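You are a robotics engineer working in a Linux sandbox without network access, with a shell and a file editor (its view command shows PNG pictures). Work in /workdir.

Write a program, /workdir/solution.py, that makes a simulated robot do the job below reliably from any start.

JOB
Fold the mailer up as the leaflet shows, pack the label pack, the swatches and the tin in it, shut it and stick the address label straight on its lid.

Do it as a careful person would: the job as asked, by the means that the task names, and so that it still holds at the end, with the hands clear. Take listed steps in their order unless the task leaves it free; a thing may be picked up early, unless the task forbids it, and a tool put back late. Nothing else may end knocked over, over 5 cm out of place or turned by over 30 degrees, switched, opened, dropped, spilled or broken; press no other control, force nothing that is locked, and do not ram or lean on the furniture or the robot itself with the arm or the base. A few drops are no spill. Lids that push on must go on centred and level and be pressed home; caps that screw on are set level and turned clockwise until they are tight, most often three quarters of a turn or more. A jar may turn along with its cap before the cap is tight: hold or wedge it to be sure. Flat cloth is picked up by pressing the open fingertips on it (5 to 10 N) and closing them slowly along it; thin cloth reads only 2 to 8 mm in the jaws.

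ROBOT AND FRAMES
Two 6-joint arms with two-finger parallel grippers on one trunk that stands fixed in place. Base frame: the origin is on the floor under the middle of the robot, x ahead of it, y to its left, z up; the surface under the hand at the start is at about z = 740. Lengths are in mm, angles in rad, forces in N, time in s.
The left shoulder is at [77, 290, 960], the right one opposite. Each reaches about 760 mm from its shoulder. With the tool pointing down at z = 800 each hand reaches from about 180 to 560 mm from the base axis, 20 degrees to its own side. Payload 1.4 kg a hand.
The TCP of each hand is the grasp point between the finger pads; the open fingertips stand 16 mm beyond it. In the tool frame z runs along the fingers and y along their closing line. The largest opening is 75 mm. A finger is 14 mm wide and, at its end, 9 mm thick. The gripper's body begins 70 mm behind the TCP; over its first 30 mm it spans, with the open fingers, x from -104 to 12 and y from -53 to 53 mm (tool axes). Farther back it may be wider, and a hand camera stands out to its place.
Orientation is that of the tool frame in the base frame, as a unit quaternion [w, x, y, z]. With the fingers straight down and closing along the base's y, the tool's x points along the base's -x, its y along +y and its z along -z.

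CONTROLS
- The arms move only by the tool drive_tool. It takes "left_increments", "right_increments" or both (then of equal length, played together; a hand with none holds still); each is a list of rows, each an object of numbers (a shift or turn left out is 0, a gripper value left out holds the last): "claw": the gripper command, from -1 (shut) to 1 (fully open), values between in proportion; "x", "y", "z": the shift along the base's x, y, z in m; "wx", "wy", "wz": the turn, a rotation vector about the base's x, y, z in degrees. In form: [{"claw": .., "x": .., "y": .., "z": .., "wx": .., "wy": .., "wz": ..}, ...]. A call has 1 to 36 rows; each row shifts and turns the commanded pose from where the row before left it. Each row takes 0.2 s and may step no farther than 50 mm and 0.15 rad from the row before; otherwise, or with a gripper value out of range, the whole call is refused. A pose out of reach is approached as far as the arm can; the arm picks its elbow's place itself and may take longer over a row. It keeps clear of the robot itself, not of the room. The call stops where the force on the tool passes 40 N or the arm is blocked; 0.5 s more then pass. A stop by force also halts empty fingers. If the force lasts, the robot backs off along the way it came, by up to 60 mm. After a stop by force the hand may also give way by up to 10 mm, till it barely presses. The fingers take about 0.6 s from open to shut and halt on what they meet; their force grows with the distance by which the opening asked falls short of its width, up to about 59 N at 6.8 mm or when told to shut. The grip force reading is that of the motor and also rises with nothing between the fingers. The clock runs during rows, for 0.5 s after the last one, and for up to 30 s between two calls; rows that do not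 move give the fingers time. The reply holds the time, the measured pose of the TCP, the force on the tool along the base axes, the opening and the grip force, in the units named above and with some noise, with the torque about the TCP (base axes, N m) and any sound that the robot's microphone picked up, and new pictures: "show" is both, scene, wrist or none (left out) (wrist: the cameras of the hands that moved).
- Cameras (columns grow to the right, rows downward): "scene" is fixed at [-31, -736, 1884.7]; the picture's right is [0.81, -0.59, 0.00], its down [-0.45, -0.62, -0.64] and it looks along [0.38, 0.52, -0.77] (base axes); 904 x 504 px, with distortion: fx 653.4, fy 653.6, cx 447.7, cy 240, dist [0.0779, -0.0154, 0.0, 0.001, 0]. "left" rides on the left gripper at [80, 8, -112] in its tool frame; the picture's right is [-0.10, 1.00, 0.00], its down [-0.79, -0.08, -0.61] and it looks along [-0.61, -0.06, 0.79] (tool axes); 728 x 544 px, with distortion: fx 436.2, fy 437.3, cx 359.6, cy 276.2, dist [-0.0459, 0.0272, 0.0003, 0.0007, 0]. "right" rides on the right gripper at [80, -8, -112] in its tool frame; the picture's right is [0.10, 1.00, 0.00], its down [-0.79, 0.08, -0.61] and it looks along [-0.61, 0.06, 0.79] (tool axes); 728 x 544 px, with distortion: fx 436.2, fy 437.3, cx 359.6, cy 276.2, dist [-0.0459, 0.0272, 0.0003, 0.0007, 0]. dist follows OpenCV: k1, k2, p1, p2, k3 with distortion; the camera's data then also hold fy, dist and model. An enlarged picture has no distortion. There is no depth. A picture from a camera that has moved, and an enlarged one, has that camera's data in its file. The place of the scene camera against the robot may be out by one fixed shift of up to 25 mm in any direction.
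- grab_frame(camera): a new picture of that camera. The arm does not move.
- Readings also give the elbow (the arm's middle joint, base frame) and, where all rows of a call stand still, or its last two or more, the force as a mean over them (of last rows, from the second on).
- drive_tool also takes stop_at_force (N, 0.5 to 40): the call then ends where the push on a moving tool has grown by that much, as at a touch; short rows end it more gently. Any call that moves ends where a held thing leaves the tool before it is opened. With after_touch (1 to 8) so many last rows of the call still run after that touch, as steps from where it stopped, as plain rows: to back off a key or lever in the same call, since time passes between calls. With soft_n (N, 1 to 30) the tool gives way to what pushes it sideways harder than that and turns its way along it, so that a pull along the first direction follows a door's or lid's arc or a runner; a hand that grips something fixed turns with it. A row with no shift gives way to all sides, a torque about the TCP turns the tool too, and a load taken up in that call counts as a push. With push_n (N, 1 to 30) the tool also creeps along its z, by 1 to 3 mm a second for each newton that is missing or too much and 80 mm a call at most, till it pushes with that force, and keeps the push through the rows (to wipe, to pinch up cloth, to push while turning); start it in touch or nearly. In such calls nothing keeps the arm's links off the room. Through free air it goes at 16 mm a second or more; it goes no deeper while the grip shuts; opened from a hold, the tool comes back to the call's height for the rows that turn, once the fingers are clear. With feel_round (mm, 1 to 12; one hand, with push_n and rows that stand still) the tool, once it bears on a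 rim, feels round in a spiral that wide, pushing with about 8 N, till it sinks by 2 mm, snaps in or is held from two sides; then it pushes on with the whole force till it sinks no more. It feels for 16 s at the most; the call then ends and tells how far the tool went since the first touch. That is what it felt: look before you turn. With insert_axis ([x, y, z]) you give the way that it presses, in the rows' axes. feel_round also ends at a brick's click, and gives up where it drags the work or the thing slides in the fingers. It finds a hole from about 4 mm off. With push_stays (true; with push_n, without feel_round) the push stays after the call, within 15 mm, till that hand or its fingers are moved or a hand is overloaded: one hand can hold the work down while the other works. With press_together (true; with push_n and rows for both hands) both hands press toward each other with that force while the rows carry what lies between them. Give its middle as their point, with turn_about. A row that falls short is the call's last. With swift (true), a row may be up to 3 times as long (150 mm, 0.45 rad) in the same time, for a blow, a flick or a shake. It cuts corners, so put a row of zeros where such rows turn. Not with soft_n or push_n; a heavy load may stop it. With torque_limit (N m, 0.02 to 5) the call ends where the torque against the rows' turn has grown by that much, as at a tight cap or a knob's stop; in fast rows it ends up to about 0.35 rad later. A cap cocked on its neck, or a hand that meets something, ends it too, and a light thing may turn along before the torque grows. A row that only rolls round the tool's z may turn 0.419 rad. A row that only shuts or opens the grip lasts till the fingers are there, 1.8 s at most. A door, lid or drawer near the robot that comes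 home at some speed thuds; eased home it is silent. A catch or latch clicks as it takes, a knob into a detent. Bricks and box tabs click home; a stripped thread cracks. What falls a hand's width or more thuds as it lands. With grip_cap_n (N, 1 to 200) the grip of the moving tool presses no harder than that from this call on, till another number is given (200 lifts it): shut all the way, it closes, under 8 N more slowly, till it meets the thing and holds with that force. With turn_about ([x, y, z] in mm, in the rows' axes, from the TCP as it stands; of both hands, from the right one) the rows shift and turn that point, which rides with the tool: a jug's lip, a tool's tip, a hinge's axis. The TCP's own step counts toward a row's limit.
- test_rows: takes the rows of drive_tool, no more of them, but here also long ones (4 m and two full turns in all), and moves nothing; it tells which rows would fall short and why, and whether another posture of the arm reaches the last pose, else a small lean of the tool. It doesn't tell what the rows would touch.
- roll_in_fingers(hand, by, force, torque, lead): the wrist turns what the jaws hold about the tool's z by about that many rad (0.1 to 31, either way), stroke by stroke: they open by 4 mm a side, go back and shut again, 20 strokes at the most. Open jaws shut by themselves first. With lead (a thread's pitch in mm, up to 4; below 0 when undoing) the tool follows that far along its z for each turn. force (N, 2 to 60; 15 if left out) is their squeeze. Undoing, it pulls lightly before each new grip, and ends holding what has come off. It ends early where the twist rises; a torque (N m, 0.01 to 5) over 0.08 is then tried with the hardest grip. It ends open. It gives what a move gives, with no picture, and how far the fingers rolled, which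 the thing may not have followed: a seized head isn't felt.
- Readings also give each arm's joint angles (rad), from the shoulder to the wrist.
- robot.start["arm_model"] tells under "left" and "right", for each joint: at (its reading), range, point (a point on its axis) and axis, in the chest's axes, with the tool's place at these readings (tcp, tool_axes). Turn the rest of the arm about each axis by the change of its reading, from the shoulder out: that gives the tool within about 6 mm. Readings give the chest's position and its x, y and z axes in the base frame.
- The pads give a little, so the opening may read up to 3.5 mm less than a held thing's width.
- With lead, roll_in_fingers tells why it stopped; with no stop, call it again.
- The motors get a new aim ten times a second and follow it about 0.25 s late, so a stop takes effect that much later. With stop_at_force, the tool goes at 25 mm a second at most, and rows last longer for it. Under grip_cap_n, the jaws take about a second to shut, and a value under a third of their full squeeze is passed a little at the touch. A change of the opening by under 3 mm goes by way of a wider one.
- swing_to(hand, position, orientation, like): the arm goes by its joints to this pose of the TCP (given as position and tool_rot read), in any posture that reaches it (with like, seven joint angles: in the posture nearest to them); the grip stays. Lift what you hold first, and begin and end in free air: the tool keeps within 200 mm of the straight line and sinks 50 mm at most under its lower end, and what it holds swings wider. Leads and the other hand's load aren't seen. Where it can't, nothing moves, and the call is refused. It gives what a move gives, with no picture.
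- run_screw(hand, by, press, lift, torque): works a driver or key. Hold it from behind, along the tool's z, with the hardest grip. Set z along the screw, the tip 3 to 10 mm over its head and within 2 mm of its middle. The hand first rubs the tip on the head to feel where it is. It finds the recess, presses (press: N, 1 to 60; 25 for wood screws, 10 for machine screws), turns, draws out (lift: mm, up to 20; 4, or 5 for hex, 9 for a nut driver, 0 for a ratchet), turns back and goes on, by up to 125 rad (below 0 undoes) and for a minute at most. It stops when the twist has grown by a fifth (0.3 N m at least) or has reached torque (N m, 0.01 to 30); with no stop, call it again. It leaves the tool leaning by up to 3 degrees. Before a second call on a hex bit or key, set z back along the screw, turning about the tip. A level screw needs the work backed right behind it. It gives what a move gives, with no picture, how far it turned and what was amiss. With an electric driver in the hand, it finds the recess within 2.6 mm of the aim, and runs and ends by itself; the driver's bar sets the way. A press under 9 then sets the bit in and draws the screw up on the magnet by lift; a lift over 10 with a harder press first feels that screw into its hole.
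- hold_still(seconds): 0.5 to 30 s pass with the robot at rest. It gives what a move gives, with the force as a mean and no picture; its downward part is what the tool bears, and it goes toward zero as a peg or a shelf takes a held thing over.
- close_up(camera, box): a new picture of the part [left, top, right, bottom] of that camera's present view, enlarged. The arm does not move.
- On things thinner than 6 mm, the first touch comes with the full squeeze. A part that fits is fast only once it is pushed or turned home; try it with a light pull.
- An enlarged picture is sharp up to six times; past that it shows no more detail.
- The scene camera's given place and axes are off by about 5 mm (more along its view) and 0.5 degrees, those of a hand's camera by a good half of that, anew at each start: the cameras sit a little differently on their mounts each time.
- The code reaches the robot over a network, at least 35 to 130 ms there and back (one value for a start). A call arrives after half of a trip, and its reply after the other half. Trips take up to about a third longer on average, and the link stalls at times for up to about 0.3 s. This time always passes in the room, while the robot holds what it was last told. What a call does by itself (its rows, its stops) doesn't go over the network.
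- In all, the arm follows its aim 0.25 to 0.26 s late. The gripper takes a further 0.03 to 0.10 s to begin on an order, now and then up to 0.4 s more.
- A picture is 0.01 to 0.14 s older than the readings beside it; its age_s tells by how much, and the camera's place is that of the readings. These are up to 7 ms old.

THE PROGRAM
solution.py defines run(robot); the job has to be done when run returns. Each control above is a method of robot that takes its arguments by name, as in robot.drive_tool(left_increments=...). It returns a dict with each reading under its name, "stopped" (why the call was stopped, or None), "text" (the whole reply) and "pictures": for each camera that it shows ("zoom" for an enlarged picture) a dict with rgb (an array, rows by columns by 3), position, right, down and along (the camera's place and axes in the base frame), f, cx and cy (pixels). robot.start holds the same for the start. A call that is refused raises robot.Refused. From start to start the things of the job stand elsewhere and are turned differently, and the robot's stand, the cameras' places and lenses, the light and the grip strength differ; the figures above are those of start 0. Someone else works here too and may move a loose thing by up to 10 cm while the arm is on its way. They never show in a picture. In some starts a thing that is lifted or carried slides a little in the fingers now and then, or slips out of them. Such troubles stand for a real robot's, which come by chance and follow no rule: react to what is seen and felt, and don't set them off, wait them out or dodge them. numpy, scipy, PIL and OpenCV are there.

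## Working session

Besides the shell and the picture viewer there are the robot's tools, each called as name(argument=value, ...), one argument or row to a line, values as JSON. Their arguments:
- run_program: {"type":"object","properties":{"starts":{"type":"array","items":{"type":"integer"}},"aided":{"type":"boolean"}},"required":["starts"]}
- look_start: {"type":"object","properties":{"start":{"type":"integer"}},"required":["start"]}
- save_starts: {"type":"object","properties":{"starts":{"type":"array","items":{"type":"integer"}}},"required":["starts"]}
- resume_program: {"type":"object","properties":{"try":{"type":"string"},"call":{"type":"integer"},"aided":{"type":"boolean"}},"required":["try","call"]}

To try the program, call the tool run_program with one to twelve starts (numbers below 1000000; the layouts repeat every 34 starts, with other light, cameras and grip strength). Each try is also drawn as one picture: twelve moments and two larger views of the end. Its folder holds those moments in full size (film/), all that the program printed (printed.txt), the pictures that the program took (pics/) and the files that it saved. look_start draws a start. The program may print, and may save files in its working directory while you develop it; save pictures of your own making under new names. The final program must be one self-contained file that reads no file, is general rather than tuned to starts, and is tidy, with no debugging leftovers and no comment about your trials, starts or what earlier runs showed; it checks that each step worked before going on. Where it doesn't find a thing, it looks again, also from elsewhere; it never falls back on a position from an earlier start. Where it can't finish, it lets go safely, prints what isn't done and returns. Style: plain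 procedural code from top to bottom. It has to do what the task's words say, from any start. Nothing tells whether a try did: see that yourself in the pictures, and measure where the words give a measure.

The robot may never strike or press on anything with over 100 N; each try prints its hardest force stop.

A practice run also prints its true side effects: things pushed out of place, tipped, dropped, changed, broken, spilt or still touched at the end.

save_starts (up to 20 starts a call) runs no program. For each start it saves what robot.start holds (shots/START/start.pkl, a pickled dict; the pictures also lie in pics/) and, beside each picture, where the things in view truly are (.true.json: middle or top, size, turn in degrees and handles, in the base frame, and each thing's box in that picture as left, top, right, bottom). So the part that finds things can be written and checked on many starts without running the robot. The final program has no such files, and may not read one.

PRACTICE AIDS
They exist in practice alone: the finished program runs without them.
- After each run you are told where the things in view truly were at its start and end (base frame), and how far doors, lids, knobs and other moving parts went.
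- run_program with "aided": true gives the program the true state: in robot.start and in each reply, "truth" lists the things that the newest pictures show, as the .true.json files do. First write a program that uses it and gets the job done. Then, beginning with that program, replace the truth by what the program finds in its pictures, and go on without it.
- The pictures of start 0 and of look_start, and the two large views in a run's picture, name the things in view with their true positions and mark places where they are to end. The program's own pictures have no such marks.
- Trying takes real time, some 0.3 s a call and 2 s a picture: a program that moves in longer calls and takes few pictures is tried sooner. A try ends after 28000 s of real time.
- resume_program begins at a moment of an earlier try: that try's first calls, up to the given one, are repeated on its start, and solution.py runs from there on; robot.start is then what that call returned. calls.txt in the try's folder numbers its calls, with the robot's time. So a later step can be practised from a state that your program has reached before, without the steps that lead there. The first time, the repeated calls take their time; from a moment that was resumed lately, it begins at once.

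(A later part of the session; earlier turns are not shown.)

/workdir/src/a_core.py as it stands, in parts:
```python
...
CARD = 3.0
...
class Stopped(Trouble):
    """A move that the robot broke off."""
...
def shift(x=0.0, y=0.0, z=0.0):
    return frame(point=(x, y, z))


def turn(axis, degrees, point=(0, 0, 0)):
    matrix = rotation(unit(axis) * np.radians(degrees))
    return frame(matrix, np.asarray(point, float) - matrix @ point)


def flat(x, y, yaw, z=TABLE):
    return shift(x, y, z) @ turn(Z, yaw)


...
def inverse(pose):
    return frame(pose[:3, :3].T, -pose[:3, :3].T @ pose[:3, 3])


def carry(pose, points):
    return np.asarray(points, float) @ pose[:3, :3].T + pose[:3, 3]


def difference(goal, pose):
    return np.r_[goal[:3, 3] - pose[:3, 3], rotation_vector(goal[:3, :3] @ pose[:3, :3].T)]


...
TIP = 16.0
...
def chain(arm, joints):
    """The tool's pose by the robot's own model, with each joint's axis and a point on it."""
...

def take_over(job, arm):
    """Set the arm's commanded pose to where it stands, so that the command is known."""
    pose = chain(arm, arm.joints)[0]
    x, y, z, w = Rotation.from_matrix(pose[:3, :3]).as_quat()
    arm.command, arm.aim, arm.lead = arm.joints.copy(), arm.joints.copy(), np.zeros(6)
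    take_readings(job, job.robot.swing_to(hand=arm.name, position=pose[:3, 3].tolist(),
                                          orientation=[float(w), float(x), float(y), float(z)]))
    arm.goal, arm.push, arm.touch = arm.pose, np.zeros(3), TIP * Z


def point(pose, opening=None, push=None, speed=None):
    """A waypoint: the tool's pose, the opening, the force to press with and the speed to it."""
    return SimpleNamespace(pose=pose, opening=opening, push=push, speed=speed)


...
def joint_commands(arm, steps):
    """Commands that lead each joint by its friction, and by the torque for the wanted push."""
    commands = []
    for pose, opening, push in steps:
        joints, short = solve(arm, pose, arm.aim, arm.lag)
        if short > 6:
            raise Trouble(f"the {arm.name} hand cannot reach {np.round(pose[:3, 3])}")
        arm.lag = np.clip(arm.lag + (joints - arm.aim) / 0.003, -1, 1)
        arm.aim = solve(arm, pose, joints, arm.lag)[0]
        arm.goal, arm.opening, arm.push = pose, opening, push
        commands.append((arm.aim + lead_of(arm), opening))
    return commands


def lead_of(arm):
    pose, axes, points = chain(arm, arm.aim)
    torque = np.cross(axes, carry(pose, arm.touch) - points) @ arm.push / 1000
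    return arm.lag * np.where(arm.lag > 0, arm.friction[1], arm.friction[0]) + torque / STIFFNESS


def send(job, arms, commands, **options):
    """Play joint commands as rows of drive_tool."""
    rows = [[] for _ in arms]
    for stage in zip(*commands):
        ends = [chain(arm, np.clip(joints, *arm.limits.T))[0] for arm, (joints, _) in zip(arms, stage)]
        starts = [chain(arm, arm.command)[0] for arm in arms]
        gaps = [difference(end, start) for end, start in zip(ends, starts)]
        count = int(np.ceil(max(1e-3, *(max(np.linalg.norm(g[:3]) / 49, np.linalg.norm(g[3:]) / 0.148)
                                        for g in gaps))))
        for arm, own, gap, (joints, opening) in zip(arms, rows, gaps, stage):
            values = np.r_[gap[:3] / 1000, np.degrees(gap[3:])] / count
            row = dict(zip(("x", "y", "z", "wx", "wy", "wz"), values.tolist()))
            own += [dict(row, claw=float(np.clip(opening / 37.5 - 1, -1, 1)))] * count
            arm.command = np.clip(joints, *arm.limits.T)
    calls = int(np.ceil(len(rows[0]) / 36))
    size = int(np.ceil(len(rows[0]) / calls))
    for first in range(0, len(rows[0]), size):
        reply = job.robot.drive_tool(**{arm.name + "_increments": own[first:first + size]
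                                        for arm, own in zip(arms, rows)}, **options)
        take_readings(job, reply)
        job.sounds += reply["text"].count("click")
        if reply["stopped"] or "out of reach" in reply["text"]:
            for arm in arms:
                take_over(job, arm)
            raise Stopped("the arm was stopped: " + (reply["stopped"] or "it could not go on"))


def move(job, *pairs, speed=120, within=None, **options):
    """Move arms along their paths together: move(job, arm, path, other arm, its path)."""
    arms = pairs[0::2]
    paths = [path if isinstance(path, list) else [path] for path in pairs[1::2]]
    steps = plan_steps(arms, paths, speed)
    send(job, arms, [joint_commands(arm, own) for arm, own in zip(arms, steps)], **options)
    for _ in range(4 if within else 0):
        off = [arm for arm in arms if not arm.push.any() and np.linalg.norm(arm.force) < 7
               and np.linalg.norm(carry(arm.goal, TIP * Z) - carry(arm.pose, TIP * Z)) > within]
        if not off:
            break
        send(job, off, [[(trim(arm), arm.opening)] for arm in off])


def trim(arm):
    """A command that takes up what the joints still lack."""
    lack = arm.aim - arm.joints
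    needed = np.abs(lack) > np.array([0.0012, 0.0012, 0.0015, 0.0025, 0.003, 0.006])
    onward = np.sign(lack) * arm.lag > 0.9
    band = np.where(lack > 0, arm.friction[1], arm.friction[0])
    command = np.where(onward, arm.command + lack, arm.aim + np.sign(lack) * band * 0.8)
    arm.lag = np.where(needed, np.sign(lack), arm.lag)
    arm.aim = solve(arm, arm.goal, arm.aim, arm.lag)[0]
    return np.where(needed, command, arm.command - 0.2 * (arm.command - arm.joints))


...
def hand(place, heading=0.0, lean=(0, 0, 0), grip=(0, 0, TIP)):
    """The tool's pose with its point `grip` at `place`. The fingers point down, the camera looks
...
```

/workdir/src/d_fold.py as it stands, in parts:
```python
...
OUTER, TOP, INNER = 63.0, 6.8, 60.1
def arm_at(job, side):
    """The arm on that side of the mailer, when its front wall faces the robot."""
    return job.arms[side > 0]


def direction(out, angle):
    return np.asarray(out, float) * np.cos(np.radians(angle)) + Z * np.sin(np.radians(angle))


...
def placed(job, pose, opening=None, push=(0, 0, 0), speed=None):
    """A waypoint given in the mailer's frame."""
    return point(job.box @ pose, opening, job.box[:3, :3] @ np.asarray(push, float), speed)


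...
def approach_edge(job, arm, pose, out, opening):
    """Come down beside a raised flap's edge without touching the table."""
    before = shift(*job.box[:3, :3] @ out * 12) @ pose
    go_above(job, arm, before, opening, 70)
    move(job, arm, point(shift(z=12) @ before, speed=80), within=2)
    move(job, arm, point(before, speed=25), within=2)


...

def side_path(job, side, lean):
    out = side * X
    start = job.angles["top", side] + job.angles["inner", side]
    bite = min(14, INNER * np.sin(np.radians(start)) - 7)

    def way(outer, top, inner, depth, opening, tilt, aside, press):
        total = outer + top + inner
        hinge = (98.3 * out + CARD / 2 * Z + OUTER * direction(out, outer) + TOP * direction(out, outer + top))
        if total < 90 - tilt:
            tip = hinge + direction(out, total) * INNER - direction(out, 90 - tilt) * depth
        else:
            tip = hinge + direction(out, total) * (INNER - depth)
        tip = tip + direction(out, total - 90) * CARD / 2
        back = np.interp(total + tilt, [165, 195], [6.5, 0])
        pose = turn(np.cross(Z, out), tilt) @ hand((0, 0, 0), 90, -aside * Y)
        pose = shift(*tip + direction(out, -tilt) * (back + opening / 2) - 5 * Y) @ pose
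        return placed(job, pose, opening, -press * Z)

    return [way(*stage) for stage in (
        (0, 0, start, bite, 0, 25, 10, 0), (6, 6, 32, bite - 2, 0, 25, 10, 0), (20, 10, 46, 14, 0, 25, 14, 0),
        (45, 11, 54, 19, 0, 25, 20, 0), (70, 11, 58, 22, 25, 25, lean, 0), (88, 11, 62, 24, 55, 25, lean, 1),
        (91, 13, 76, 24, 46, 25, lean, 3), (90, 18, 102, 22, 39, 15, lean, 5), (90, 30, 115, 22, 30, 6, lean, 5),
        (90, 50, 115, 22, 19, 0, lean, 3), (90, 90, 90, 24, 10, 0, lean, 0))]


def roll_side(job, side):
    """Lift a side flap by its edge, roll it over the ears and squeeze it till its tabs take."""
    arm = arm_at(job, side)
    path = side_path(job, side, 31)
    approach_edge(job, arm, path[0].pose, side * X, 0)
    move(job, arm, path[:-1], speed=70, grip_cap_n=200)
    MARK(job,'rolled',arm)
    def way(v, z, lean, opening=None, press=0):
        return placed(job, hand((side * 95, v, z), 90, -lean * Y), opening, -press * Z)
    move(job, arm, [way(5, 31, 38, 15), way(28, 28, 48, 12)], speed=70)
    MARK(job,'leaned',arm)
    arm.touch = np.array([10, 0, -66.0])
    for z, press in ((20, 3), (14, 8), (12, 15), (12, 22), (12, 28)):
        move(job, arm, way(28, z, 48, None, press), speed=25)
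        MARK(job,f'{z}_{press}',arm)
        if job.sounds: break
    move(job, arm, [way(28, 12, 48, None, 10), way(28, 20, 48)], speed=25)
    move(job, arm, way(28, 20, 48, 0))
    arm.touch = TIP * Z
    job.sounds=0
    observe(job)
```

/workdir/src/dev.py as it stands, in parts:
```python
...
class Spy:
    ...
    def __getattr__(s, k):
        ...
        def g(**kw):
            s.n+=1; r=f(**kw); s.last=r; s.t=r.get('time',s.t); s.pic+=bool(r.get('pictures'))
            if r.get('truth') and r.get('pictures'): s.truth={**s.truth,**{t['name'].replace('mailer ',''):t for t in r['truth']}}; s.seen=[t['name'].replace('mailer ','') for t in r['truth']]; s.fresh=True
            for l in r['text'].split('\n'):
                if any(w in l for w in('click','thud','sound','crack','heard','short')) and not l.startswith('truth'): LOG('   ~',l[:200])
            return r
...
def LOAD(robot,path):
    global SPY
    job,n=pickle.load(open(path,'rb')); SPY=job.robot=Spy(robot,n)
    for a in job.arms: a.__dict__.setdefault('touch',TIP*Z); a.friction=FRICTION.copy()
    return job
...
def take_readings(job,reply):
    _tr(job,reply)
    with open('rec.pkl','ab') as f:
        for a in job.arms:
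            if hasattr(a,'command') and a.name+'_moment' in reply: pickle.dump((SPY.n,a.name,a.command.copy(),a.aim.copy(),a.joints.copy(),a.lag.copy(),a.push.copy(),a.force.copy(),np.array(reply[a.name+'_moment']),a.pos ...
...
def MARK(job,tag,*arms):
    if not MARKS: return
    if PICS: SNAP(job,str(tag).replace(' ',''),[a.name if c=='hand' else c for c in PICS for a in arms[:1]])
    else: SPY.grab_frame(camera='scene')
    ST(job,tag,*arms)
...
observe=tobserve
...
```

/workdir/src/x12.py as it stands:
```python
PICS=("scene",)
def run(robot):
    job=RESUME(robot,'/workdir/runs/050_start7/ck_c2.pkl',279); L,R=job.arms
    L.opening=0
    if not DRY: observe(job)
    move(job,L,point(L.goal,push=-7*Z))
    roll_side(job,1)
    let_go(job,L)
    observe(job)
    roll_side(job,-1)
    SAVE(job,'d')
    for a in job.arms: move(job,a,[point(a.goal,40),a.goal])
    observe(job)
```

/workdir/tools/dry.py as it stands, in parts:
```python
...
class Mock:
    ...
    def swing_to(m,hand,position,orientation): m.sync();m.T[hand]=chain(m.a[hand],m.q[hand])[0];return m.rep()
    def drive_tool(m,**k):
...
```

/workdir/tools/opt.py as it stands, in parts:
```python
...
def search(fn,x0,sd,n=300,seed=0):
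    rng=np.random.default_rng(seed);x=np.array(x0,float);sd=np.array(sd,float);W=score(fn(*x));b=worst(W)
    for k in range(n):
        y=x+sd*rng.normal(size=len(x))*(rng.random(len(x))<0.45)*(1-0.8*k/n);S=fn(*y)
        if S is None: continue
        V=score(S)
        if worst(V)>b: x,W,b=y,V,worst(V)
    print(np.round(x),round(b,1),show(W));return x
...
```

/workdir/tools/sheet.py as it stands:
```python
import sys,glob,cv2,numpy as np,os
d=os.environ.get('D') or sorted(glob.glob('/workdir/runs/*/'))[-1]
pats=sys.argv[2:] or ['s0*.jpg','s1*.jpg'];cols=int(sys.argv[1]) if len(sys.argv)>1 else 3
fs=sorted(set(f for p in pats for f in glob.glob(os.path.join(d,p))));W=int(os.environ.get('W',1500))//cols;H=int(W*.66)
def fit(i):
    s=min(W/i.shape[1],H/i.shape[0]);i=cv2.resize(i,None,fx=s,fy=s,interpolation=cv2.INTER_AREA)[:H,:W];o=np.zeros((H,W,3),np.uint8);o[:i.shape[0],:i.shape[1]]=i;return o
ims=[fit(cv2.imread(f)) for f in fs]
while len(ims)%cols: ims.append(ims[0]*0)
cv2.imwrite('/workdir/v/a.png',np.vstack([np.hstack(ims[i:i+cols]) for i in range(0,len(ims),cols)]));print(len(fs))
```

resume_program(
  try="runs/050_start7",
  call=279,
  aided=true,
)

```text
start 7: the program ran to its end; ended at 525 s after 15 calls; force stops 0; side effects: sample box lid is still touched; sample box left dust is still touched; sample box left back ear is still touched; sample box right side is still touched; sample box right inner is still touched; picture: runs/051_start7/film.png
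truly, at the start (base frame, mm): mailer middle [362.0, -96.0, 741.0], turned -94.0 degrees; label pack middle [389.0, 230.0, 748.0], turned -74.0 degrees; mailer inside top [366.0, -96.0, 743.0], turned -94.0 degrees; address label middle [540.0, -438.0, 815.0], turned -63.0 degrees; mailer left front ear middle [282.0, 31.0, 741.0], turned to -0.0 degrees (shut 90.0, open 0.0); mailer right outer wall middle [353.0, -226.0, 741.0], turned to -0.0 degrees (shut 90.0, open 0.0); mailer right wall top middle [351.0, -260.0, 741.0], turned to 0.0 degrees (shut 90.0, open 0.0); mailer right front ear middle [265.0, -210.0, 741.0], turned to -0.0 degrees (shut 90.0, open 0.0); mailer left outer wall middle [372.0, 34.0, 741.0], turned to -0.0 degrees (shut 90.0, open 0.0); mailer right back ear middle [443.0, -223.0, 741.0], turned to 0.0 degrees (shut 90.0, open 0.0); mailer left wall top middle [374.0, 69.0, 741.0], turned to 0.0 degrees (shut 90.0, open 0.0); mailer right inner wall middle [348.0, -295.0, 741.0], turned to 0.0 degrees (shut 90.0, open 0.0); mailer left inner wall middle [377.0, 103.0, 741.0], turned to 0.0 degrees (shut 90.0, open 0.0); mailer front wall middle [272.0, -89.0, 741.0], turned to 0.0 degrees (shut 90.0, open 0.0); mailer back wall middle [453.0, -102.0, 741.0], turned to -0.0 degrees (shut 90.0, open 0.0); mailer left back ear middle [460.0, 19.0, 741.0], turned to 0.0 degrees (shut 90.0, open 0.0)
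truly, at the end (base frame, mm): mailer middle [379.0, -24.0, 741.0], turned -99.0 degrees; mailer inside top [383.0, -25.0, 743.0], turned -99.0 degrees; swatches middle [363.0, 394.0, 748.0], turned -22.0 degrees; tin middle [265.0, -374.0, 748.0], turned 79.0 degrees; address label middle [540.0, -438.0, 815.0], turned -63.0 degrees; mailer right inner wall middle [366.0, -106.0, 782.0], turned to 135.7 degrees (shut 90.0, open 0.0); mailer left back ear middle [426.0, 65.0, 771.0], turned to 89.8 degrees (shut 90.0, open 0.0); mailer right outer wall middle [363.0, -121.0, 773.0], turned to 90.4 degrees (shut 90.0, open 0.0); mailer right wall top middle [364.0, -119.0, 808.0], turned to 21.4 degrees (shut 90.0, open 0.0); mailer right front ear middle [329.0, -112.0, 774.0], turned to 89.9 degrees (shut 90.0, open 0.0); mailer right back ear middle [395.0, -123.0, 771.0], turned to 90.0 degrees (shut 90.0, open 0.0); mailer left outer wall middle [401.0, 104.0, 742.0], turned to 0.4 degrees (shut 90.0, open 0.0); mailer left front ear middle [360.0, 75.0, 774.0], turned to 91.8 degrees (shut 90.0, open 0.0); mailer left lid wing middle [462.0, 74.0, 862.0], turned to -0.6 degrees (shut 90.0, open 0.0); mailer back wall middle [437.0, -33.0, 773.0], turned to 91.5 degrees (shut 90.0, open 0.0); mailer front wall middle [319.0, -14.0, 773.0], turned to 85.5 degrees (shut 90.0, open 0.0)
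truly, parts that move: mailer left front ear turns from 90 (shut) to 0 (open) degrees: -0 at the start, -0 to 92 on the way, 91.8 at the end; mailer right outer wall turns from 90 (shut) to 0 (open) degrees: -0 at the start, -0 to 90.4 on the way, 90.4 at the end; mailer right wall top turns from 90 (shut) to 0 (open) degrees: 0 at the start, 0 to 21.4 on the way, 21.4 at the end; mailer right front ear turns from 90 (shut) to 0 (open) degrees: -0 at the start, -0 to 90.2 on the way, 89.9 at the end; mailer left outer wall turns from 90 (shut) to 0 (open) degrees: -0 at the start, -0 to 0.4 on the way, 0.4 at the end; mailer right back ear turns from 90 (shut) to 0 (open) degrees: 0 at the start, 0 to 90.4 on the way, 90 at the end; mailer left wall top turns from 90 (shut) to 0 (open) degrees: 0 at the start, 0 to 0.4 on the way, 0.4 at the end; mailer right inner wall turns from 90 (shut) to 0 (open) degrees: 0 at the start, 0 to 136.1 on the way, 135.7 at the end
```

```bash
cd /workdir; ./lg 330 4 | sed -E 's/[a-zA-Z]+~-?[0-9]+ //g' | tail -42
```

```text
[282 506s] ==> F=84 B=92 L=-12 lfe=92 lbe=91 lI=21 rbe=88 box=[381, -26, 743],-100,t1
[293 524s] EXC Stopped('the arm was stopped: stopped in row 29 (right hand): the held thing left the tool; the commanded pose is now the measured one') [('run', 'roll_side(job,1)'), ('roll_side', 'move(job, arm, path[:-1], speed=70, grip_cap_n=200'), ('move', 'send(job, arms, [joint_commands(arm, own) for arm,')]
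[294 524s] lfe=92 lbe=90 rfe=90 rbe=90 rO=90 rP=21 rI=136 box=[379, -24, 741],-99,t0
```

```bash
cd /workdir && python3 - <<'E'
s=open('src/a_core.py').read()
i=s.index('def take_over');j=s.index('def point(')
s=s[:i]+'''def reset_command(job, arm):
    """Set the arm's commanded pose to where it stands, so that the command is known."""
    pose = chain(arm, arm.joints)[0]
    x, y, z, w = Rotation.from_matrix(pose[:3, :3]).as_quat()
    arm.command = arm.joints.copy()
    take_readings(job, job.robot.swing_to(hand=arm.name, position=pose[:3, 3].tolist(),
                                          orientation=[float(w), float(x), float(y), float(z)]))


def take_over(job, arm):
    reset_command(job, arm)
    arm.aim, arm.goal, arm.push, arm.touch = arm.command.copy(), arm.pose, np.zeros(3), TIP * Z


'''+s[j:]
i=s.index('def send(');j=s.index('def move(')
s=s[:i]+'''def rows_for(arms, stages):
    """Rows of drive_tool for each arm, and for each row the stage that it belongs to."""
    rows, owners = [[] for _ in arms], []
    starts = [chain(arm, arm.command)[0] for arm in arms]
    for number, stage in enumerate(stages):
        ends = [chain(arm, joints)[0] for arm, (joints, _) in zip(arms, stage)]
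        gaps = [difference(end, start) for end, start in zip(ends, starts)]
        count = int(max(max(np.linalg.norm(gap[:3]) / 49, np.linalg.norm(gap[3:]) / 0.148) for gap in gaps)) + 1
        if len(owners) + count > 36:
            break
        for own, gap, (_, opening) in zip(rows, gaps, stage):
            values = np.r_[gap[:3] / 1000, np.degrees(gap[3:])] / count
            row = dict(zip(("x", "y", "z", "wx", "wy", "wz"), values.tolist()))
            own += [dict(row, claw=float(np.clip(opening / 37.5 - 1, -1, 1)))] * count
        owners += [number] * count
        starts = ends
    return rows, owners


def send(job, arms, commands, **options):
    """Play joint commands. Card that is being folded may lose touch with the jaws, which breaks
    a call off; the move then goes on from there."""
    stages = list(zip(*commands))
    while stages:
        rows, owners = rows_for(arms, stages)
        reply = job.robot.drive_tool(**{arm.name + "_increments": own for arm, own in zip(arms, rows)}, **options)
        take_readings(job, reply)
        job.clicks += reply["text"].count("click")
        lost = re.search(r"row (\\d+).*held thing left", reply["stopped"] or "")
        if lost:
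            for arm in arms:
                reset_command(job, arm)
            stages = stages[owners[int(lost.group(1)) - 1]:]
        elif reply["stopped"] or "out of reach" in reply["text"]:
            for arm in arms:
                take_over(job, arm)
            raise Stopped("the arm was stopped: " + (reply["stopped"] or "it could not go on"))
        else:
            for arm, (joints, _) in zip(arms, stages[owners[-1]]):
                arm.command = joints
            stages = stages[owners[-1] + 1:]


'''+s[j:]
s=s.replace("commands.append((arm.aim + lead_of(arm), opening))","commands.append((np.clip(arm.aim + lead_of(arm), *arm.limits.T), opening))")
s=s.replace("    return np.where(needed, command, arm.command - 0.2 * (arm.command - arm.joints))","    return np.clip(np.where(needed, command, 0.8 * arm.command + 0.2 * arm.joints), *arm.limits.T)")
s="import re\n"+s
open('src/a_core.py','w').write(s)
E
sed -i 's/job.sounds/job.clicks/g' src/d_fold.py; sed -i 's/sounds=0/clicks=0/; s/^    for a in job.arms: a.__dict__.setdefault/    job.clicks=0\n&/' src/dev.py; sed -i "s/if any(w in l for w in('click','thud','sound','crack','heard','short'))/if any(w in l for w in('click','thud','sound','crack','heard','short','stopped'))/" src/dev.py; ./mk x12.py; python3 tools/dry.py 7 2>&1 | tail -8
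```

```text
[326 45s] ==> 
time 45
```

resume_program(
  try="runs/050_start7",
  call=279,
  aided=true,
)

```text
start 7: the program ran to its end; ended at 566 s after 58 calls; force stops 0; side effects: sample box front is still touched; sample box lid is still touched; sample box left dust is still touched; sample box right side is still touched; sample box right roll is still touched; sample box right inner is still touched; picture: runs/052_start7/film.png
truly, at the start (base frame, mm): mailer middle [362.0, -96.0, 741.0], turned -94.0 degrees; label pack middle [389.0, 230.0, 748.0], turned -74.0 degrees; mailer inside top [366.0, -96.0, 743.0], turned -94.0 degrees; address label middle [540.0, -438.0, 815.0], turned -63.0 degrees; mailer left front ear middle [282.0, 31.0, 741.0], turned to -0.0 degrees (shut 90.0, open 0.0); mailer right outer wall middle [353.0, -226.0, 741.0], turned to -0.0 degrees (shut 90.0, open 0.0); mailer right wall top middle [351.0, -260.0, 741.0], turned to 0.0 degrees (shut 90.0, open 0.0); mailer right front ear middle [265.0, -210.0, 741.0], turned to -0.0 degrees (shut 90.0, open 0.0); mailer left outer wall middle [372.0, 34.0, 741.0], turned to -0.0 degrees (shut 90.0, open 0.0); mailer right back ear middle [443.0, -223.0, 741.0], turned to 0.0 degrees (shut 90.0, open 0.0); mailer left wall top middle [374.0, 69.0, 741.0], turned to 0.0 degrees (shut 90.0, open 0.0); mailer right inner wall middle [348.0, -295.0, 741.0], turned to 0.0 degrees (shut 90.0, open 0.0); mailer left inner wall middle [377.0, 103.0, 741.0], turned to 0.0 degrees (shut 90.0, open 0.0); mailer front wall middle [272.0, -89.0, 741.0], turned to 0.0 degrees (shut 90.0, open 0.0); mailer back wall middle [453.0, -102.0, 741.0], turned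 to -0.0 degrees (shut 90.0, open 0.0); mailer left back ear middle [460.0, 19.0, 741.0], turned to 0.0 degrees (shut 90.0, open 0.0)
truly, at the end (base frame, mm): mailer middle [401.0, -54.0, 745.0], turned -104.0 degrees; label pack middle [265.0, 475.0, 748.0], turned 40.0 degrees; swatches middle [363.0, 394.0, 748.0], turned -22.0 degrees; tin middle [265.0, -374.0, 748.0], turned 79.0 degrees; address label middle [540.0, -438.0, 815.0], turned -63.0 degrees; mailer right outer wall middle [377.0, -148.0, 781.0], turned to 90.4 degrees (shut 90.0, open 0.0); mailer right inner wall middle [379.0, -142.0, 784.0], turned to 120.1 degrees (shut 90.0, open 0.0); mailer right front ear middle [343.0, -136.0, 782.0], turned to 89.9 degrees (shut 90.0, open 0.0); mailer left inner wall middle [426.0, 45.0, 804.0], turned to 106.0 degrees (shut 90.0, open 0.0); mailer right wall top middle [378.0, -144.0, 814.0], turned to 59.4 degrees (shut 90.0, open 0.0); mailer left back ear middle [456.0, 30.0, 772.0], turned to 90.8 degrees (shut 90.0, open 0.0); mailer left lid wing middle [492.0, 41.0, 862.0], turned to -1.0 degrees (shut 90.0, open 0.0); mailer left wall top middle [433.0, 74.0, 799.0], turned to 10.5 degrees (shut 90.0, open 0.0); mailer left outer wall middle [429.0, 57.0, 769.0], turned to 61.5 degrees (shut 90.0, open 0.0); mailer left front ear middle [389.0, 47.0, 774.0], turned to 90.7 degrees (shut 90.0, open 0.0); mailer lid middle [465.0, -65.0, 865.0], turned to -4.7 degrees (shut 90.0, open 0.0)
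truly, parts that move: mailer left front ear turns from 90 (shut) to 0 (open) degrees: -0 at the start, -0 to 92.4 on the way, 90.7 at the end; mailer right outer wall turns from 90 (shut) to 0 (open) degrees: -0 at the start, -0 to 90.5 on the way, 90.4 at the end; mailer right wall top turns from 90 (shut) to 0 (open) degrees: 0 at the start, 0 to 59.6 on the way, 59.4 at the end; mailer right front ear turns from 90 (shut) to 0 (open) degrees: -0 at the start, -0 to 90 on the way, 89.9 at the end; mailer left outer wall turns from 90 (shut) to 0 (open) degrees: -0 at the start, -0 to 64.8 on the way, 61.5 at the end; mailer right back ear turns from 90 (shut) to 0 (open) degrees: 0 at the start, 0 to 90.2 on the way, 89.9 at the end; mailer left wall top turns from 90 (shut) to 0 (open) degrees: 0 at the start, -0.3 to 12.9 on the way, 10.5 at the end; mailer right inner wall turns from 90 (shut) to 0 (open) degrees: 0 at the start, 0 to 133.7 on the way, 120.1 at the end
```

```bash
cd /workdir; ./lg 330 4 | sed -E 's/[a-zA-Z]+~-?[0-9]+ //g' | tail -42
```

```text
[282 506s] ==> F=84 B=92 L=-12 lfe=92 lbe=91 lI=21 rbe=88 box=[381, -26, 743],-100,t1
[292 523s]    ~ stopped in row 27 (right hand): the held thing left the tool; the commanded pose is now the measured one
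[295 525s] rolled  r:tip[86.3 -6.3 37.2] err[-5.  -1.3  4.8] F[ 2.4 -2.9  8.3] w19 B=92 lfe=92 lbe=90 lW=-1 rfe=90 rbe=90 rO=90 rP=27 rI=133 box=[379, -24, 741],-99,t0
[297 527s] leaned  r:tip[86.8 17.8 31.6] err[ -8.2 -10.2   3.6] F[ 3.2 -6.6 12.9] w13 B=92 lfe=92 lbe=87 lW=-3 rfe=90 rbe=90 rO=90 rP=48 rI=126 box=[392, -21, 742],-95,t0
[299 528s] 20_3  r:tip[87.2 23.5 24.3] err[-7.8 -4.5  4.3] F[ 1.9 -4.3 11. ] w13 B=91 lfe=92 lbe=87 lW=-3 rfe=90 rbe=90 rO=90 rP=54 rI=123 box=[392, -21, 742],-95,t1
[301 530s] 14_8  r:tip[87.4 24.2 14.5] err[-7.6 -3.8  0.5] F[ 0.3 -1.7 10.9] w13 B=91 lfe=92 lbe=87 lW=-3 rfe=90 rbe=90 rO=90 rP=56 rI=122 box=[392, -22, 742],-95,t1
[303 530s] 12_15  r:tip[87.8 25.4 11.1] err[-7.2 -2.6 -0.9] F[-0.1 -1.6 18.7] w12 B=91 lfe=92 lbe=87 lW=-3 rfe=90 rbe=90 rO=90 rP=58 rI=121 box=[392, -22, 742],-95,t1
[305 532s] 12_22  r:tip[90.4 22.3  7.2] err[-4.6 -5.7 -4.8] F[-0.5 -2.1 23.5] w12 B=91 lfe=92 lbe=87 lW=-3 rfe=90 rbe=90 rO=90 rP=58 rI=120 box=[392, -22, 742],-95,t1
[307 532s] 12_28  r:tip[92.1 19.9  2.6] err[-2.9 -8.1 -9.4] F[ 1.8 -0.7 25.8] w12 B=91 lfe=92 lbe=87 lW=-3 rfe=90 rbe=90 rO=90 rP=59 rI=120 box=[392, -22, 742],-95,t1
[310 535s] ==> B=91 lfe=92 lbe=88 lO=1 lW=-2 rfe=90 rbe=90 rO=90 rP=59 rI=121 box=[386, -29, 745],-97,t2
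[313 538s] ==> F=85 B=91 L=-7 lfe=92 lbe=89 lW=-1 rfe=90 rbe=90 rO=90 rP=59 rI=120 box=[397, -36, 751],-100,t2
[326 558s] rolled  l:tip[-97.1  30.9  69.8] err[-5.8 35.9 37.3] F[-5.9 -5.2 11. ] w19 F=84 lfe=92 lbe=91 lO=65 lP=13 lI=103 lW=1 rfe=90 rbe=90 rO=90 rP=60 rI=120 box=[397, -50, 745],-103,t2
[328 560s] leaned  l:tip[-80.3  64.2  72. ] err[14.7 36.2 44. ] F[-2.4 -6.7  9.7] w12 L=-9 lfe=92 lbe=91 lO=62 lP=11 lI=106 rfe=90 rbe=90 rO=90 rP=60 rI=120 box=[398, -51, 745],-103,t2
[330 561s] 20_3  l:tip[-79.3  67.   70.8] err[15.7 39.  50.8] F[-1.6 -9.2 13.2] w12 L=-8 lfe=92 lbe=91 lO=62 lP=11 lI=106 lW=-1 rfe=90 rbe=90 rO=90 rP=60 rI=120 box=[399, -52, 745],-104,t2
[332 562s] 14_8  l:tip[-77.   69.2  69.3] err[18.  41.2 55.3] F[ -4.6 -10.3  19.2] w12 L=-9 lfe=92 lbe=91 lO=62 lP=11 lI=106 lW=-1 rfe=90 rbe=90 rO=90 rP=60 rI=120 box=[400, -54, 745],-104,t2
[334 563s] 12_15  l:tip[-77.2  68.1  67.3] err[17.8 40.1 55.3] F[ -3.3 -10.2  22.1] w12 B=90 lfe=91 lbe=91 lO=62 lP=11 lI=106 lW=-1 rfe=90 rbe=90 rO=90 rP=60 rI=120 box=[400, -54, 745],-104,t2
[335 565s]    ~ stopped in row 1 (left hand): the arm was blocked; the commanded pose is now the measured one
[336 566s] EXC Stopped('the arm was stopped: stopped in row 1 (left hand): the arm was blocked; the commanded pose is now the measured one') [('run', 'roll_side(job,-1)'), ('roll_side', 'move(job, arm, way(28, z, 48, None, press), speed='), ('move', 'send(job, arms, [joint_commands(arm, own) for arm,')]
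[337 566s] lbe=91 lO=62 lP=10 lI=106 lW=-1 rfe=90 rbe=90 rO=90 rP=59 rI=120 box=[401, -54, 745],-104,t2
12
```

```bash
cd /workdir && python3 tools/sheet.py 2 's0303*.jpg' 's0307*.jpg' && python3 - <<'E'
import cv2,glob,numpy as np
f=sorted(glob.glob('/workdir/runs/052_start7/film/*'));print(f[-4:])
a=cv2.imread('/workdir/v/a.png');print(a.shape)
b=cv2.imread('/workdir/runs/052_start7/film.png');print(b.shape)
b=b[int(b.shape[0]*.55):];b=cv2.resize(b,(1500,int(b.shape[0]*1500/b.shape[1])))
cv2.imwrite('/workdir/v/a.png',np.vstack([a[:430],b]))
E
```

```text
2
['/workdir/runs/052_start7/film/08_538s.png', '/workdir/runs/052_start7/film/09_566s.png', '/workdir/runs/052_start7/film/10_566s.png', '/workdir/runs/052_start7/film/11_566s.png']
(495, 1500, 3)
(1000, 1280, 3)
```

View /workdir/v/a.png

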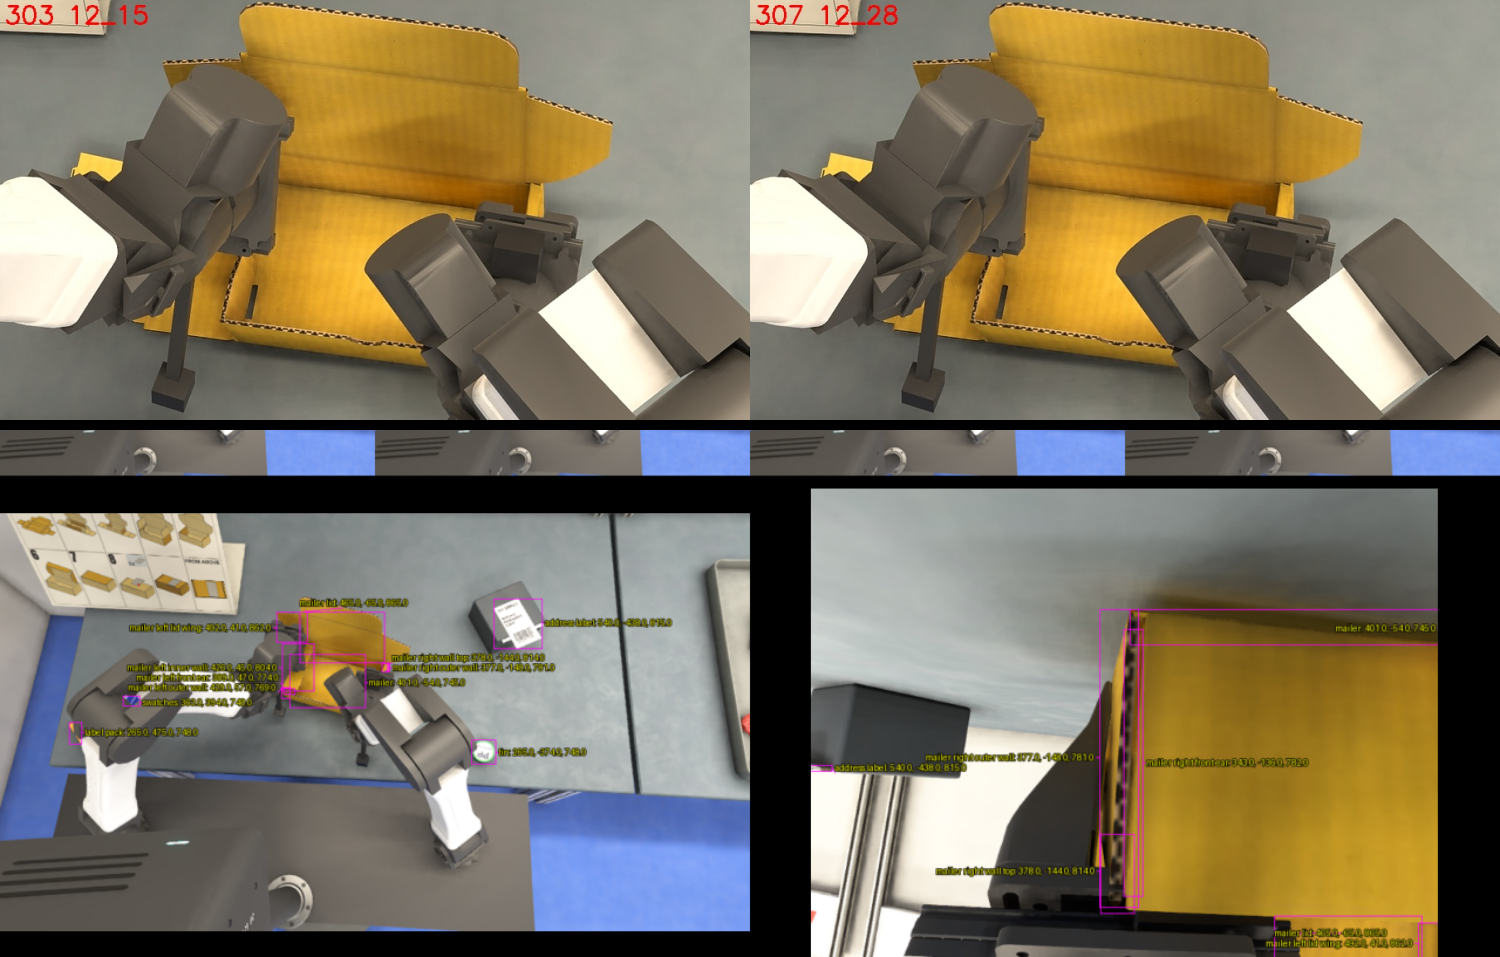

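```bash
cd /workdir && cat > /tmp/t2.py <<'E'
exec(open('/workdir/tools/geo2.py').read())
f=open('/workdir/runs/052_start7/rec.pkl','rb');B=flat(392,-18,-94.5)
while 1:
    try: n,name,c,aim,q,lag,push,F,M,T=pickle.load(f)
    except EOFError: break
    if name=='right' and 296<=n<=308 and n%2==0:
        P=inverse(B)@T; print(n,'lean',np.degrees(np.arctan2(P[1,2],-P[2,2])).round(1),'tip',carry(P,(0,0,16)),'palm',carry(P,(10,0,-70)),carry(P,(8,0,-62)),'F',F,'M',M*100)
E
python3 /tmp/t2.py; ls runs/052_start7/pics | tail -4; ls runs/003_start3/pics | head -30
```

```text
296 lean 46.1 tip [92.9 -0.5 31.6] palm [ 91.2 -69.4  84. ] [ 91.3 -62.3  79.9] F [-7.  -2.1 12.9] M [47. 40. 53.]
298 lean 47.9 tip [93.7  5.1 24.3] palm [ 91.  -65.3  74.5] [ 91.3 -58.1  70.6] F [-4.6 -1.2 11. ] M [41. 21. 52.]
300 lean 48.1 tip [94.   5.9 14.5] palm [ 91.3 -64.8  64.5] [ 91.6 -57.5  60.6] F [-1.7  0.  10.9] M [31. 43. 27.]
302 lean 48.2 tip [94.5  7.  11.1] palm [ 91.4 -63.7  60.9] [ 91.8 -56.4  57. ] F [-1.6  0.4 18.7] M [37. 82. 26.]
304 lean 47.7 tip [96.8  3.7  7.2] palm [ 93.6 -66.6  57.6] [ 94.  -59.3  53.7] F [-2.   0.8 23.5] M [38. 98. 14.]
306 lean 47.1 tip [98.3  1.2  2.6] palm [ 94.6 -68.5  53.8] [ 95.  -61.3  49.8] F [-1.  -1.7 25.8] M [ 61. 102.  33.]
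308 lean 46.9 tip [102.6   1.1  14.7] palm [ 97.  -68.3  66.1] [ 97.6 -61.2  62.1] F [-0.6  0.4 -3.5] M [16. 10.  3.]
386_zoom.json
386_zoom.png
389_scene.json
389_scene.png
000_left.json
000_left.png
000_right.json
000_right.png
000_scene.json
000_scene.png
001_zoom.json
001_zoom.png
002_zoom.json
002_zoom.png
003_zoom.json
003_zoom.png
004_zoom.json
004_zoom.png
005_zoom.json
005_zoom.png
006_zoom.json
006_zoom.png
007_zoom.json
007_zoom.png
008_zoom.json
008_zoom.png
```

```bash
cd /workdir && python3 - <<'E'
s=open('src/d_fold.py').read()
i=s.index('def side_path')
s=s[:i]+'''def side_path(job, side):
    out = side * X
    start = job.angles["top", side] + job.angles["inner", side]
    bite = min(14, INNER * np.sin(np.radians(start)) - 7)

    def way(outer, top, inner, depth, opening, tilt, aside, press):
        total = outer + top + inner
        hinge = (98.3 * out + CARD / 2 * Z + OUTER * direction(out, outer) + TOP * direction(out, outer + top))
        if total < 90 - tilt:
            tip = hinge + direction(out, total) * INNER - direction(out, 90 - tilt) * depth
        else:
            tip = hinge + direction(out, total) * (INNER - depth)
        tip = tip + direction(out, total - 90) * (CARD / 2 + 7 * np.sin(np.radians(aside)) * np.interp(total, [90, 170, 230, 260], [0, 1, 1, 0]))
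        back = np.interp(total + tilt, [165, 195], [6.5, 0])
        pose = turn(np.cross(Z, out), tilt) @ hand((0, 0, 0), 90, -aside * Y)
        pose = shift(*tip + direction(out, -tilt) * (back + opening / 2) + 29 * Y) @ pose
        return placed(job, pose, opening, -press * Z)

    return [way(*stage) for stage in (
        (0, 0, start, bite, 0, 25, 10, 0), (6, 6, 32, bite - 2, 0, 25, 10, 0), (20, 10, 46, 14, 0, 25, 20, 0),
        (45, 11, 54, 19, 0, 25, 36, 0), (70, 11, 58, 22, 25, 22, 47, 0), (88, 11, 62, 24, 55, 22, 47, 1),
        (91, 13, 76, 24, 46, 22, 47, 2), (90, 12, 108, 22, 39, 14, 47, 3), (90, 14, 131, 22, 30, 6, 47, 3),
        (90, 35, 130, 22, 19, 0, 47, 3), (90, 55, 123, 22, 13, 0, 47, 3))]


def roll_side(job, side):
    """Lift a side flap by its edge, roll it over the ears and squeeze it till its tabs take."""
    arm = arm_at(job, side)
    path = side_path(job, side)
    approach_edge(job, arm, path[0].pose, side * X, 0)
    move(job, arm, path, speed=70, grip_cap_n=200)
    MARK(job,'rolled',arm)
    def way(z, opening=None, press=0):
        return placed(job, hand((side * 95, 29, z), 90, -47 * Y), opening, -press * Z)
    arm.touch = np.array([10, 0, -66.0])
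    for z, press in ((20, 5), (14, 10), (12, 17), (12, 24), (12, 30)):
        move(job, arm, way(z, None, press), speed=25)
        MARK(job,f'{z}_{press}',arm)
        if job.clicks: break
    move(job, arm, way(12, 45 if job.clicks else 0, 8), speed=25)
    arm.touch = TIP * Z
    job.clicks=0
    observe(job)
'''
open('src/d_fold.py','w').write(s)
E
sed -i 's/^PICS=.*/PICS=("hand",)/' src/x12.py; ./mk x12.py; python3 tools/dry.py 7 2>&1 | tail -8
```

```text
[320 40s] ==> 
time 40
```

resume_program(
  try="runs/050_start7",
  call=279,
  aided=true,
)

```text
start 7: the program ran to its end; ended at 562 s after 53 calls; force stops 0; side effects: sample box lid is still touched; sample box left dust is still touched; sample box right side is still touched; sample box right roll is still touched; sample box right inner is still touched; sample box left inner is still touched; picture: runs/053_start7/film.png
truly, at the start (base frame, mm): mailer middle [362.0, -96.0, 741.0], turned -94.0 degrees; label pack middle [389.0, 230.0, 748.0], turned -74.0 degrees; mailer inside top [366.0, -96.0, 743.0], turned -94.0 degrees; address label middle [540.0, -438.0, 815.0], turned -63.0 degrees; mailer left front ear middle [282.0, 31.0, 741.0], turned to -0.0 degrees (shut 90.0, open 0.0); mailer right outer wall middle [353.0, -226.0, 741.0], turned to -0.0 degrees (shut 90.0, open 0.0); mailer right wall top middle [351.0, -260.0, 741.0], turned to 0.0 degrees (shut 90.0, open 0.0); mailer right front ear middle [265.0, -210.0, 741.0], turned to -0.0 degrees (shut 90.0, open 0.0); mailer left outer wall middle [372.0, 34.0, 741.0], turned to -0.0 degrees (shut 90.0, open 0.0); mailer right back ear middle [443.0, -223.0, 741.0], turned to 0.0 degrees (shut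 90.0, open 0.0); mailer left wall top middle [374.0, 69.0, 741.0], turned to 0.0 degrees (shut 90.0, open 0.0); mailer right inner wall middle [348.0, -295.0, 741.0], turned to 0.0 degrees (shut 90.0, open 0.0); mailer left inner wall middle [377.0, 103.0, 741.0], turned to 0.0 degrees (shut 90.0, open 0.0); mailer front wall middle [272.0, -89.0, 741.0], turned to 0.0 degrees (shut 90.0, open 0.0); mailer back wall middle [453.0, -102.0, 741.0], turned to -0.0 degrees (shut 90.0, open 0.0); mailer left back ear middle [460.0, 19.0, 741.0], turned to 0.0 degrees (shut 90.0, open 0.0)
truly, at the end (base frame, mm): mailer middle [384.0, -32.0, 741.0], turned -103.0 degrees; swatches middle [363.0, 394.0, 748.0], turned -22.0 degrees; tin middle [265.0, -374.0, 748.0], turned 79.0 degrees; address label middle [540.0, -438.0, 815.0], turned -63.0 degrees; mailer right outer wall middle [362.0, -127.0, 773.0], turned to 89.9 degrees (shut 90.0, open 0.0); mailer right wall top middle [363.0, -124.0, 806.0], turned to 69.8 degrees (shut 90.0, open 0.0); mailer left back ear middle [441.0, 53.0, 775.0], turned to 89.9 degrees (shut 90.0, open 0.0); mailer left inner wall middle [400.0, 40.0, 811.0], turned to 82.8 degrees (shut 90.0, open 0.0); mailer left lid wing middle [495.0, 56.0, 858.0], turned to -4.5 degrees (shut 90.0, open 0.0); mailer right front ear middle [328.0, -116.0, 774.0], turned to 89.5 degrees (shut 90.0, open 0.0); mailer left wall top middle [407.0, 71.0, 808.0], turned to 12.4 degrees (shut 90.0, open 0.0); mailer left outer wall middle [407.0, 68.0, 773.0], turned to 83.7 degrees (shut 90.0, open 0.0); mailer lid middle [469.0, -51.0, 858.0], turned to -12.6 degrees (shut 90.0, open 0.0); mailer back wall middle [446.0, -46.0, 773.0], turned to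 82.6 degrees (shut 90.0, open 0.0); mailer left front ear middle [370.0, 68.0, 774.0], turned to 91.8 degrees (shut 90.0, open 0.0); mailer right lid wing middle [445.0, -159.0, 858.0], turned to -1.4 degrees (shut 90.0, open 0.0)
truly, parts that move: mailer left front ear turns from 90 (shut) to 0 (open) degrees: -0 at the start, -0 to 91.8 on the way, 91.8 at the end; mailer right outer wall turns from 90 (shut) to 0 (open) degrees: -0 at the start, -0 to 90.5 on the way, 89.9 at the end; mailer right wall top turns from 90 (shut) to 0 (open) degrees: 0 at the start, 0 to 70.4 on the way, 69.8 at the end; mailer right front ear turns from 90 (shut) to 0 (open) degrees: -0 at the start, -0 to 90 on the way, 89.5 at the end; mailer left outer wall turns from 90 (shut) to 0 (open) degrees: -0 at the start, -0.4 to 83.7 on the way, 83.7 at the end; mailer right back ear turns from 90 (shut) to 0 (open) degrees: 0 at the start, 0 to 91.3 on the way, 89.6 at the end; mailer left wall top turns from 90 (shut) to 0 (open) degrees: 0 at the start, 0 to 13.8 on the way, 12.4 at the end; mailer right inner wall turns from 90 (shut) to 0 (open) degrees: 0 at the start, 0 to 131 on the way, 110.2 at the end
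```

```bash
cd /workdir; ./lg 330 4 | sed -E 's/[a-zA-Z]+~-?[0-9]+ //g' | tail -42
```

```text
[282 506s] ==> F=84 B=92 L=-12 lfe=92 lbe=91 lI=21 rbe=88 box=[381, -26, 743],-100,t1
[293 524s] rolled  r:tip[86.2 38.5 47.6] err[-10.2   9.5  17.3] F[ 2.3 -4.5 14.9] w14 lfe=92 lbe=89 lW=-1 rfe=90 rbe=91 rO=90 rP=33 rI=131 rW=-2 box=[382, -24, 741],-98,t0
[295 525s] 20_5  r:tip[87.4 41.8 40.7] err[-7.6 12.8 20.7] F[ 4.7 -5.  18.1] w14 lfe=92 lbe=89 lW=-1 rfe=90 rbe=90 rO=90 rP=41 rI=128 rW=-2 box=[382, -24, 741],-98,t0
[297 526s] 14_10  r:tip[87.5 43.4 29. ] err[-7.5 14.4 15. ] F[ 3.4 -0.  15.7] w14 lfe=92 lbe=89 lW=-1 rfe=90 rbe=90 rO=90 rP=48 rI=125 rW=-2 box=[382, -24, 741],-98,t0
[298 528s]    ~ stopped in row 1 (right hand): the held thing left the tool; the commanded pose is now the measured one
[301 530s] 12_17  r:tip[89.3 33.8 10.2] err[-5.7  4.8 -1.8] F[-1.   3.1 13.5] w13 B=91 lfe=92 lbe=90 lW=-1 rfe=90 rbe=90 rO=90 rP=65 rI=112 box=[381, -23, 742],-99,t0
[303 531s] 12_24  r:tip[91.2 31.5  6.9] err[-3.8  2.5 -5.1] F[-2.1  3.  19.6] w13 B=91 lfe=92 lbe=90 lW=-1 rfe=90 rbe=90 rO=90 rP=70 rI=107 box=[381, -23, 742],-99,t0
[305 532s] 12_30  r:tip[91.7 30.   4.1] err[-3.3  1.  -7.9] F[-1.4  3.9 23.6] w13 B=91 lfe=92 lbe=90 lW=-1 rfe=90 rbe=90 rO=90 rP=70 rI=107 box=[380, -23, 742],-99,t0
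[307 533s] ==> B=91 lfe=92 lbe=90 lI=21 lW=-1 rfe=90 rO=90 rP=70 rW=-2 box=[381, -23, 742],-99,t0
[310 536s] ==> F=84 B=83 L=-2 lfe=92 lbe=90 lW=-1 rfe=90 rO=90 rP=70 rW=-1 box=[384, -26, 744],-102,t1
[323 556s] rolled  l:tip[-76.8  64.7  75. ] err[19.6 35.7 44.6] F[-0.2 -6.5 10.5] w13 F=84 B=83 L=-9 lfe=92 lbe=90 lO=83 lP=14 lI=76 lW=-3 rfe=90 rO=90 rP=70 rW=-1 box=[382, -29, 741],-101,t0
[325 557s] 20_5  l:tip[-75.6  70.4  73.4] err[19.4 41.4 53.4] F[ -2.  -10.1  15.5] w13 F=84 B=83 L=-13 lfe=92 lbe=90 lO=84 lP=14 lI=78 lW=-4 rfe=90 rO=90 rP=70 rW=-1 box=[383, -31, 741],-102,t0
[327 558s] 14_10  l:tip[-74.1  71.3  71.9] err[20.9 42.3 57.9] F[ -1.6 -11.8  21.3] w13 F=84 B=83 L=-14 lfe=92 lbe=90 lO=84 lP=14 lI=79 lW=-4 rfe=90 rO=90 rP=70 rW=-1 box=[384, -31, 741],-103,t0
[329 559s] 12_17  l:tip[-73.5  69.8  69.3] err[21.5 40.8 57.3] F[-1.7 -7.7 21.1] w13 F=84 B=83 L=-14 lfe=92 lbe=90 lO=84 lP=14 lI=82 lW=-4 rfe=90 rO=90 rP=70 rW=-1 box=[384, -31, 741],-103,t0
[330 561s]    ~ stopped in row 1 (left hand): the arm was blocked; the commanded pose is now the measured one
[331 562s] EXC Stopped('the arm was stopped: stopped in row 1 (left hand): the arm was blocked; the commanded pose is now the measured one') [('run', 'roll_side(job,-1)'), ('roll_side', 'move(job, arm, way(z, None, press), speed=25)'), ('move', 'send(job, arms, [joint_commands(arm, own) for arm,')]
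[332 562s] B=83 L=-13 lfe=92 lbe=90 lO=84 lP=12 lI=83 lW=-4 rfe=90 rO=90 rP=70 rW=-1 box=[384, -32, 741],-103,t0
10
```

```bash
cd /workdir && python3 - <<'E'
s=open('src/d_fold.py').read()
i=s.index('    return [way(*stage) for stage in (')
s=s[:i]+'''    return [way(*stage) for stage in (
        (0, 0, start, bite, 0, 25, 10, 0), (6, 6, 32, bite - 2, 0, 25, 10, 0), (20, 10, 46, 14, 0, 25, 20, 0),
        (45, 11, 54, 19, 0, 25, 36, 0), (70, 11, 60, 22, 30, 25, 47, 1), (88, 11, 68, 24, 64, 25, 47, 2),
        (91, 13, 90, 24, 58, 22, 48, 3), (90, 12, 114, 22, 42, 14, 50, 4), (90, 14, 133, 20, 30, 6, 52, 4),
        (90, 35, 130, 18, 19, 0, 54, 4), (90, 55, 123, 18, 12, 0, 54, 4))]


def roll_side(job, side):
    """Lift a side flap by its edge, roll it over the ears and squeeze it till its tabs take."""
    arm = arm_at(job, side)
    path = side_path(job, side)
    approach_edge(job, arm, path[0].pose, side * X, 0)
    for a,b in((0,6),(6,7),(7,8),(8,9),(9,11)):
        move(job, arm, path[a:b], speed=70, grip_cap_n=200)
        MARK(job,b,arm)
    def way(z, opening=None, press=0):
        return placed(job, hand((side * 95, 29, z), 90, -54 * Y), opening, -press * Z)
    arm.touch = np.array([0, 0, -70.0])
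    for z, press, w in ((20, 8, 12), (14, 15, 12), (14, 22, 12), (14, 22, 8.5), (14, 28, 8.5), (14, 33, 8.5)):
        move(job, arm, way(z, w, press), speed=25)
        MARK(job,f'{z}_{press}_{w}',arm)
        if job.clicks: break
    move(job, arm, way(14, 45 if job.clicks else 0, 8), speed=25)
    arm.touch = TIP * Z
    job.clicks=0
    observe(job)
'''
open('src/d_fold.py','w').write(s)
E
./mk x12.py; python3 tools/dry.py 7 2>&1 | tail -8
```

```text
[330 41s] !! roll_side hands 63  table 4
[332 41s] !! roll_side hands 63  table 4
[334 42s] !! roll_side hands 63  table 4
[336 43s] !! roll_side hands 63  table 4
[338 44s] !!  hands 63  table 4
[339 45s] !!  hands 63  table 4
[340 46s] ==> 
time 46
```

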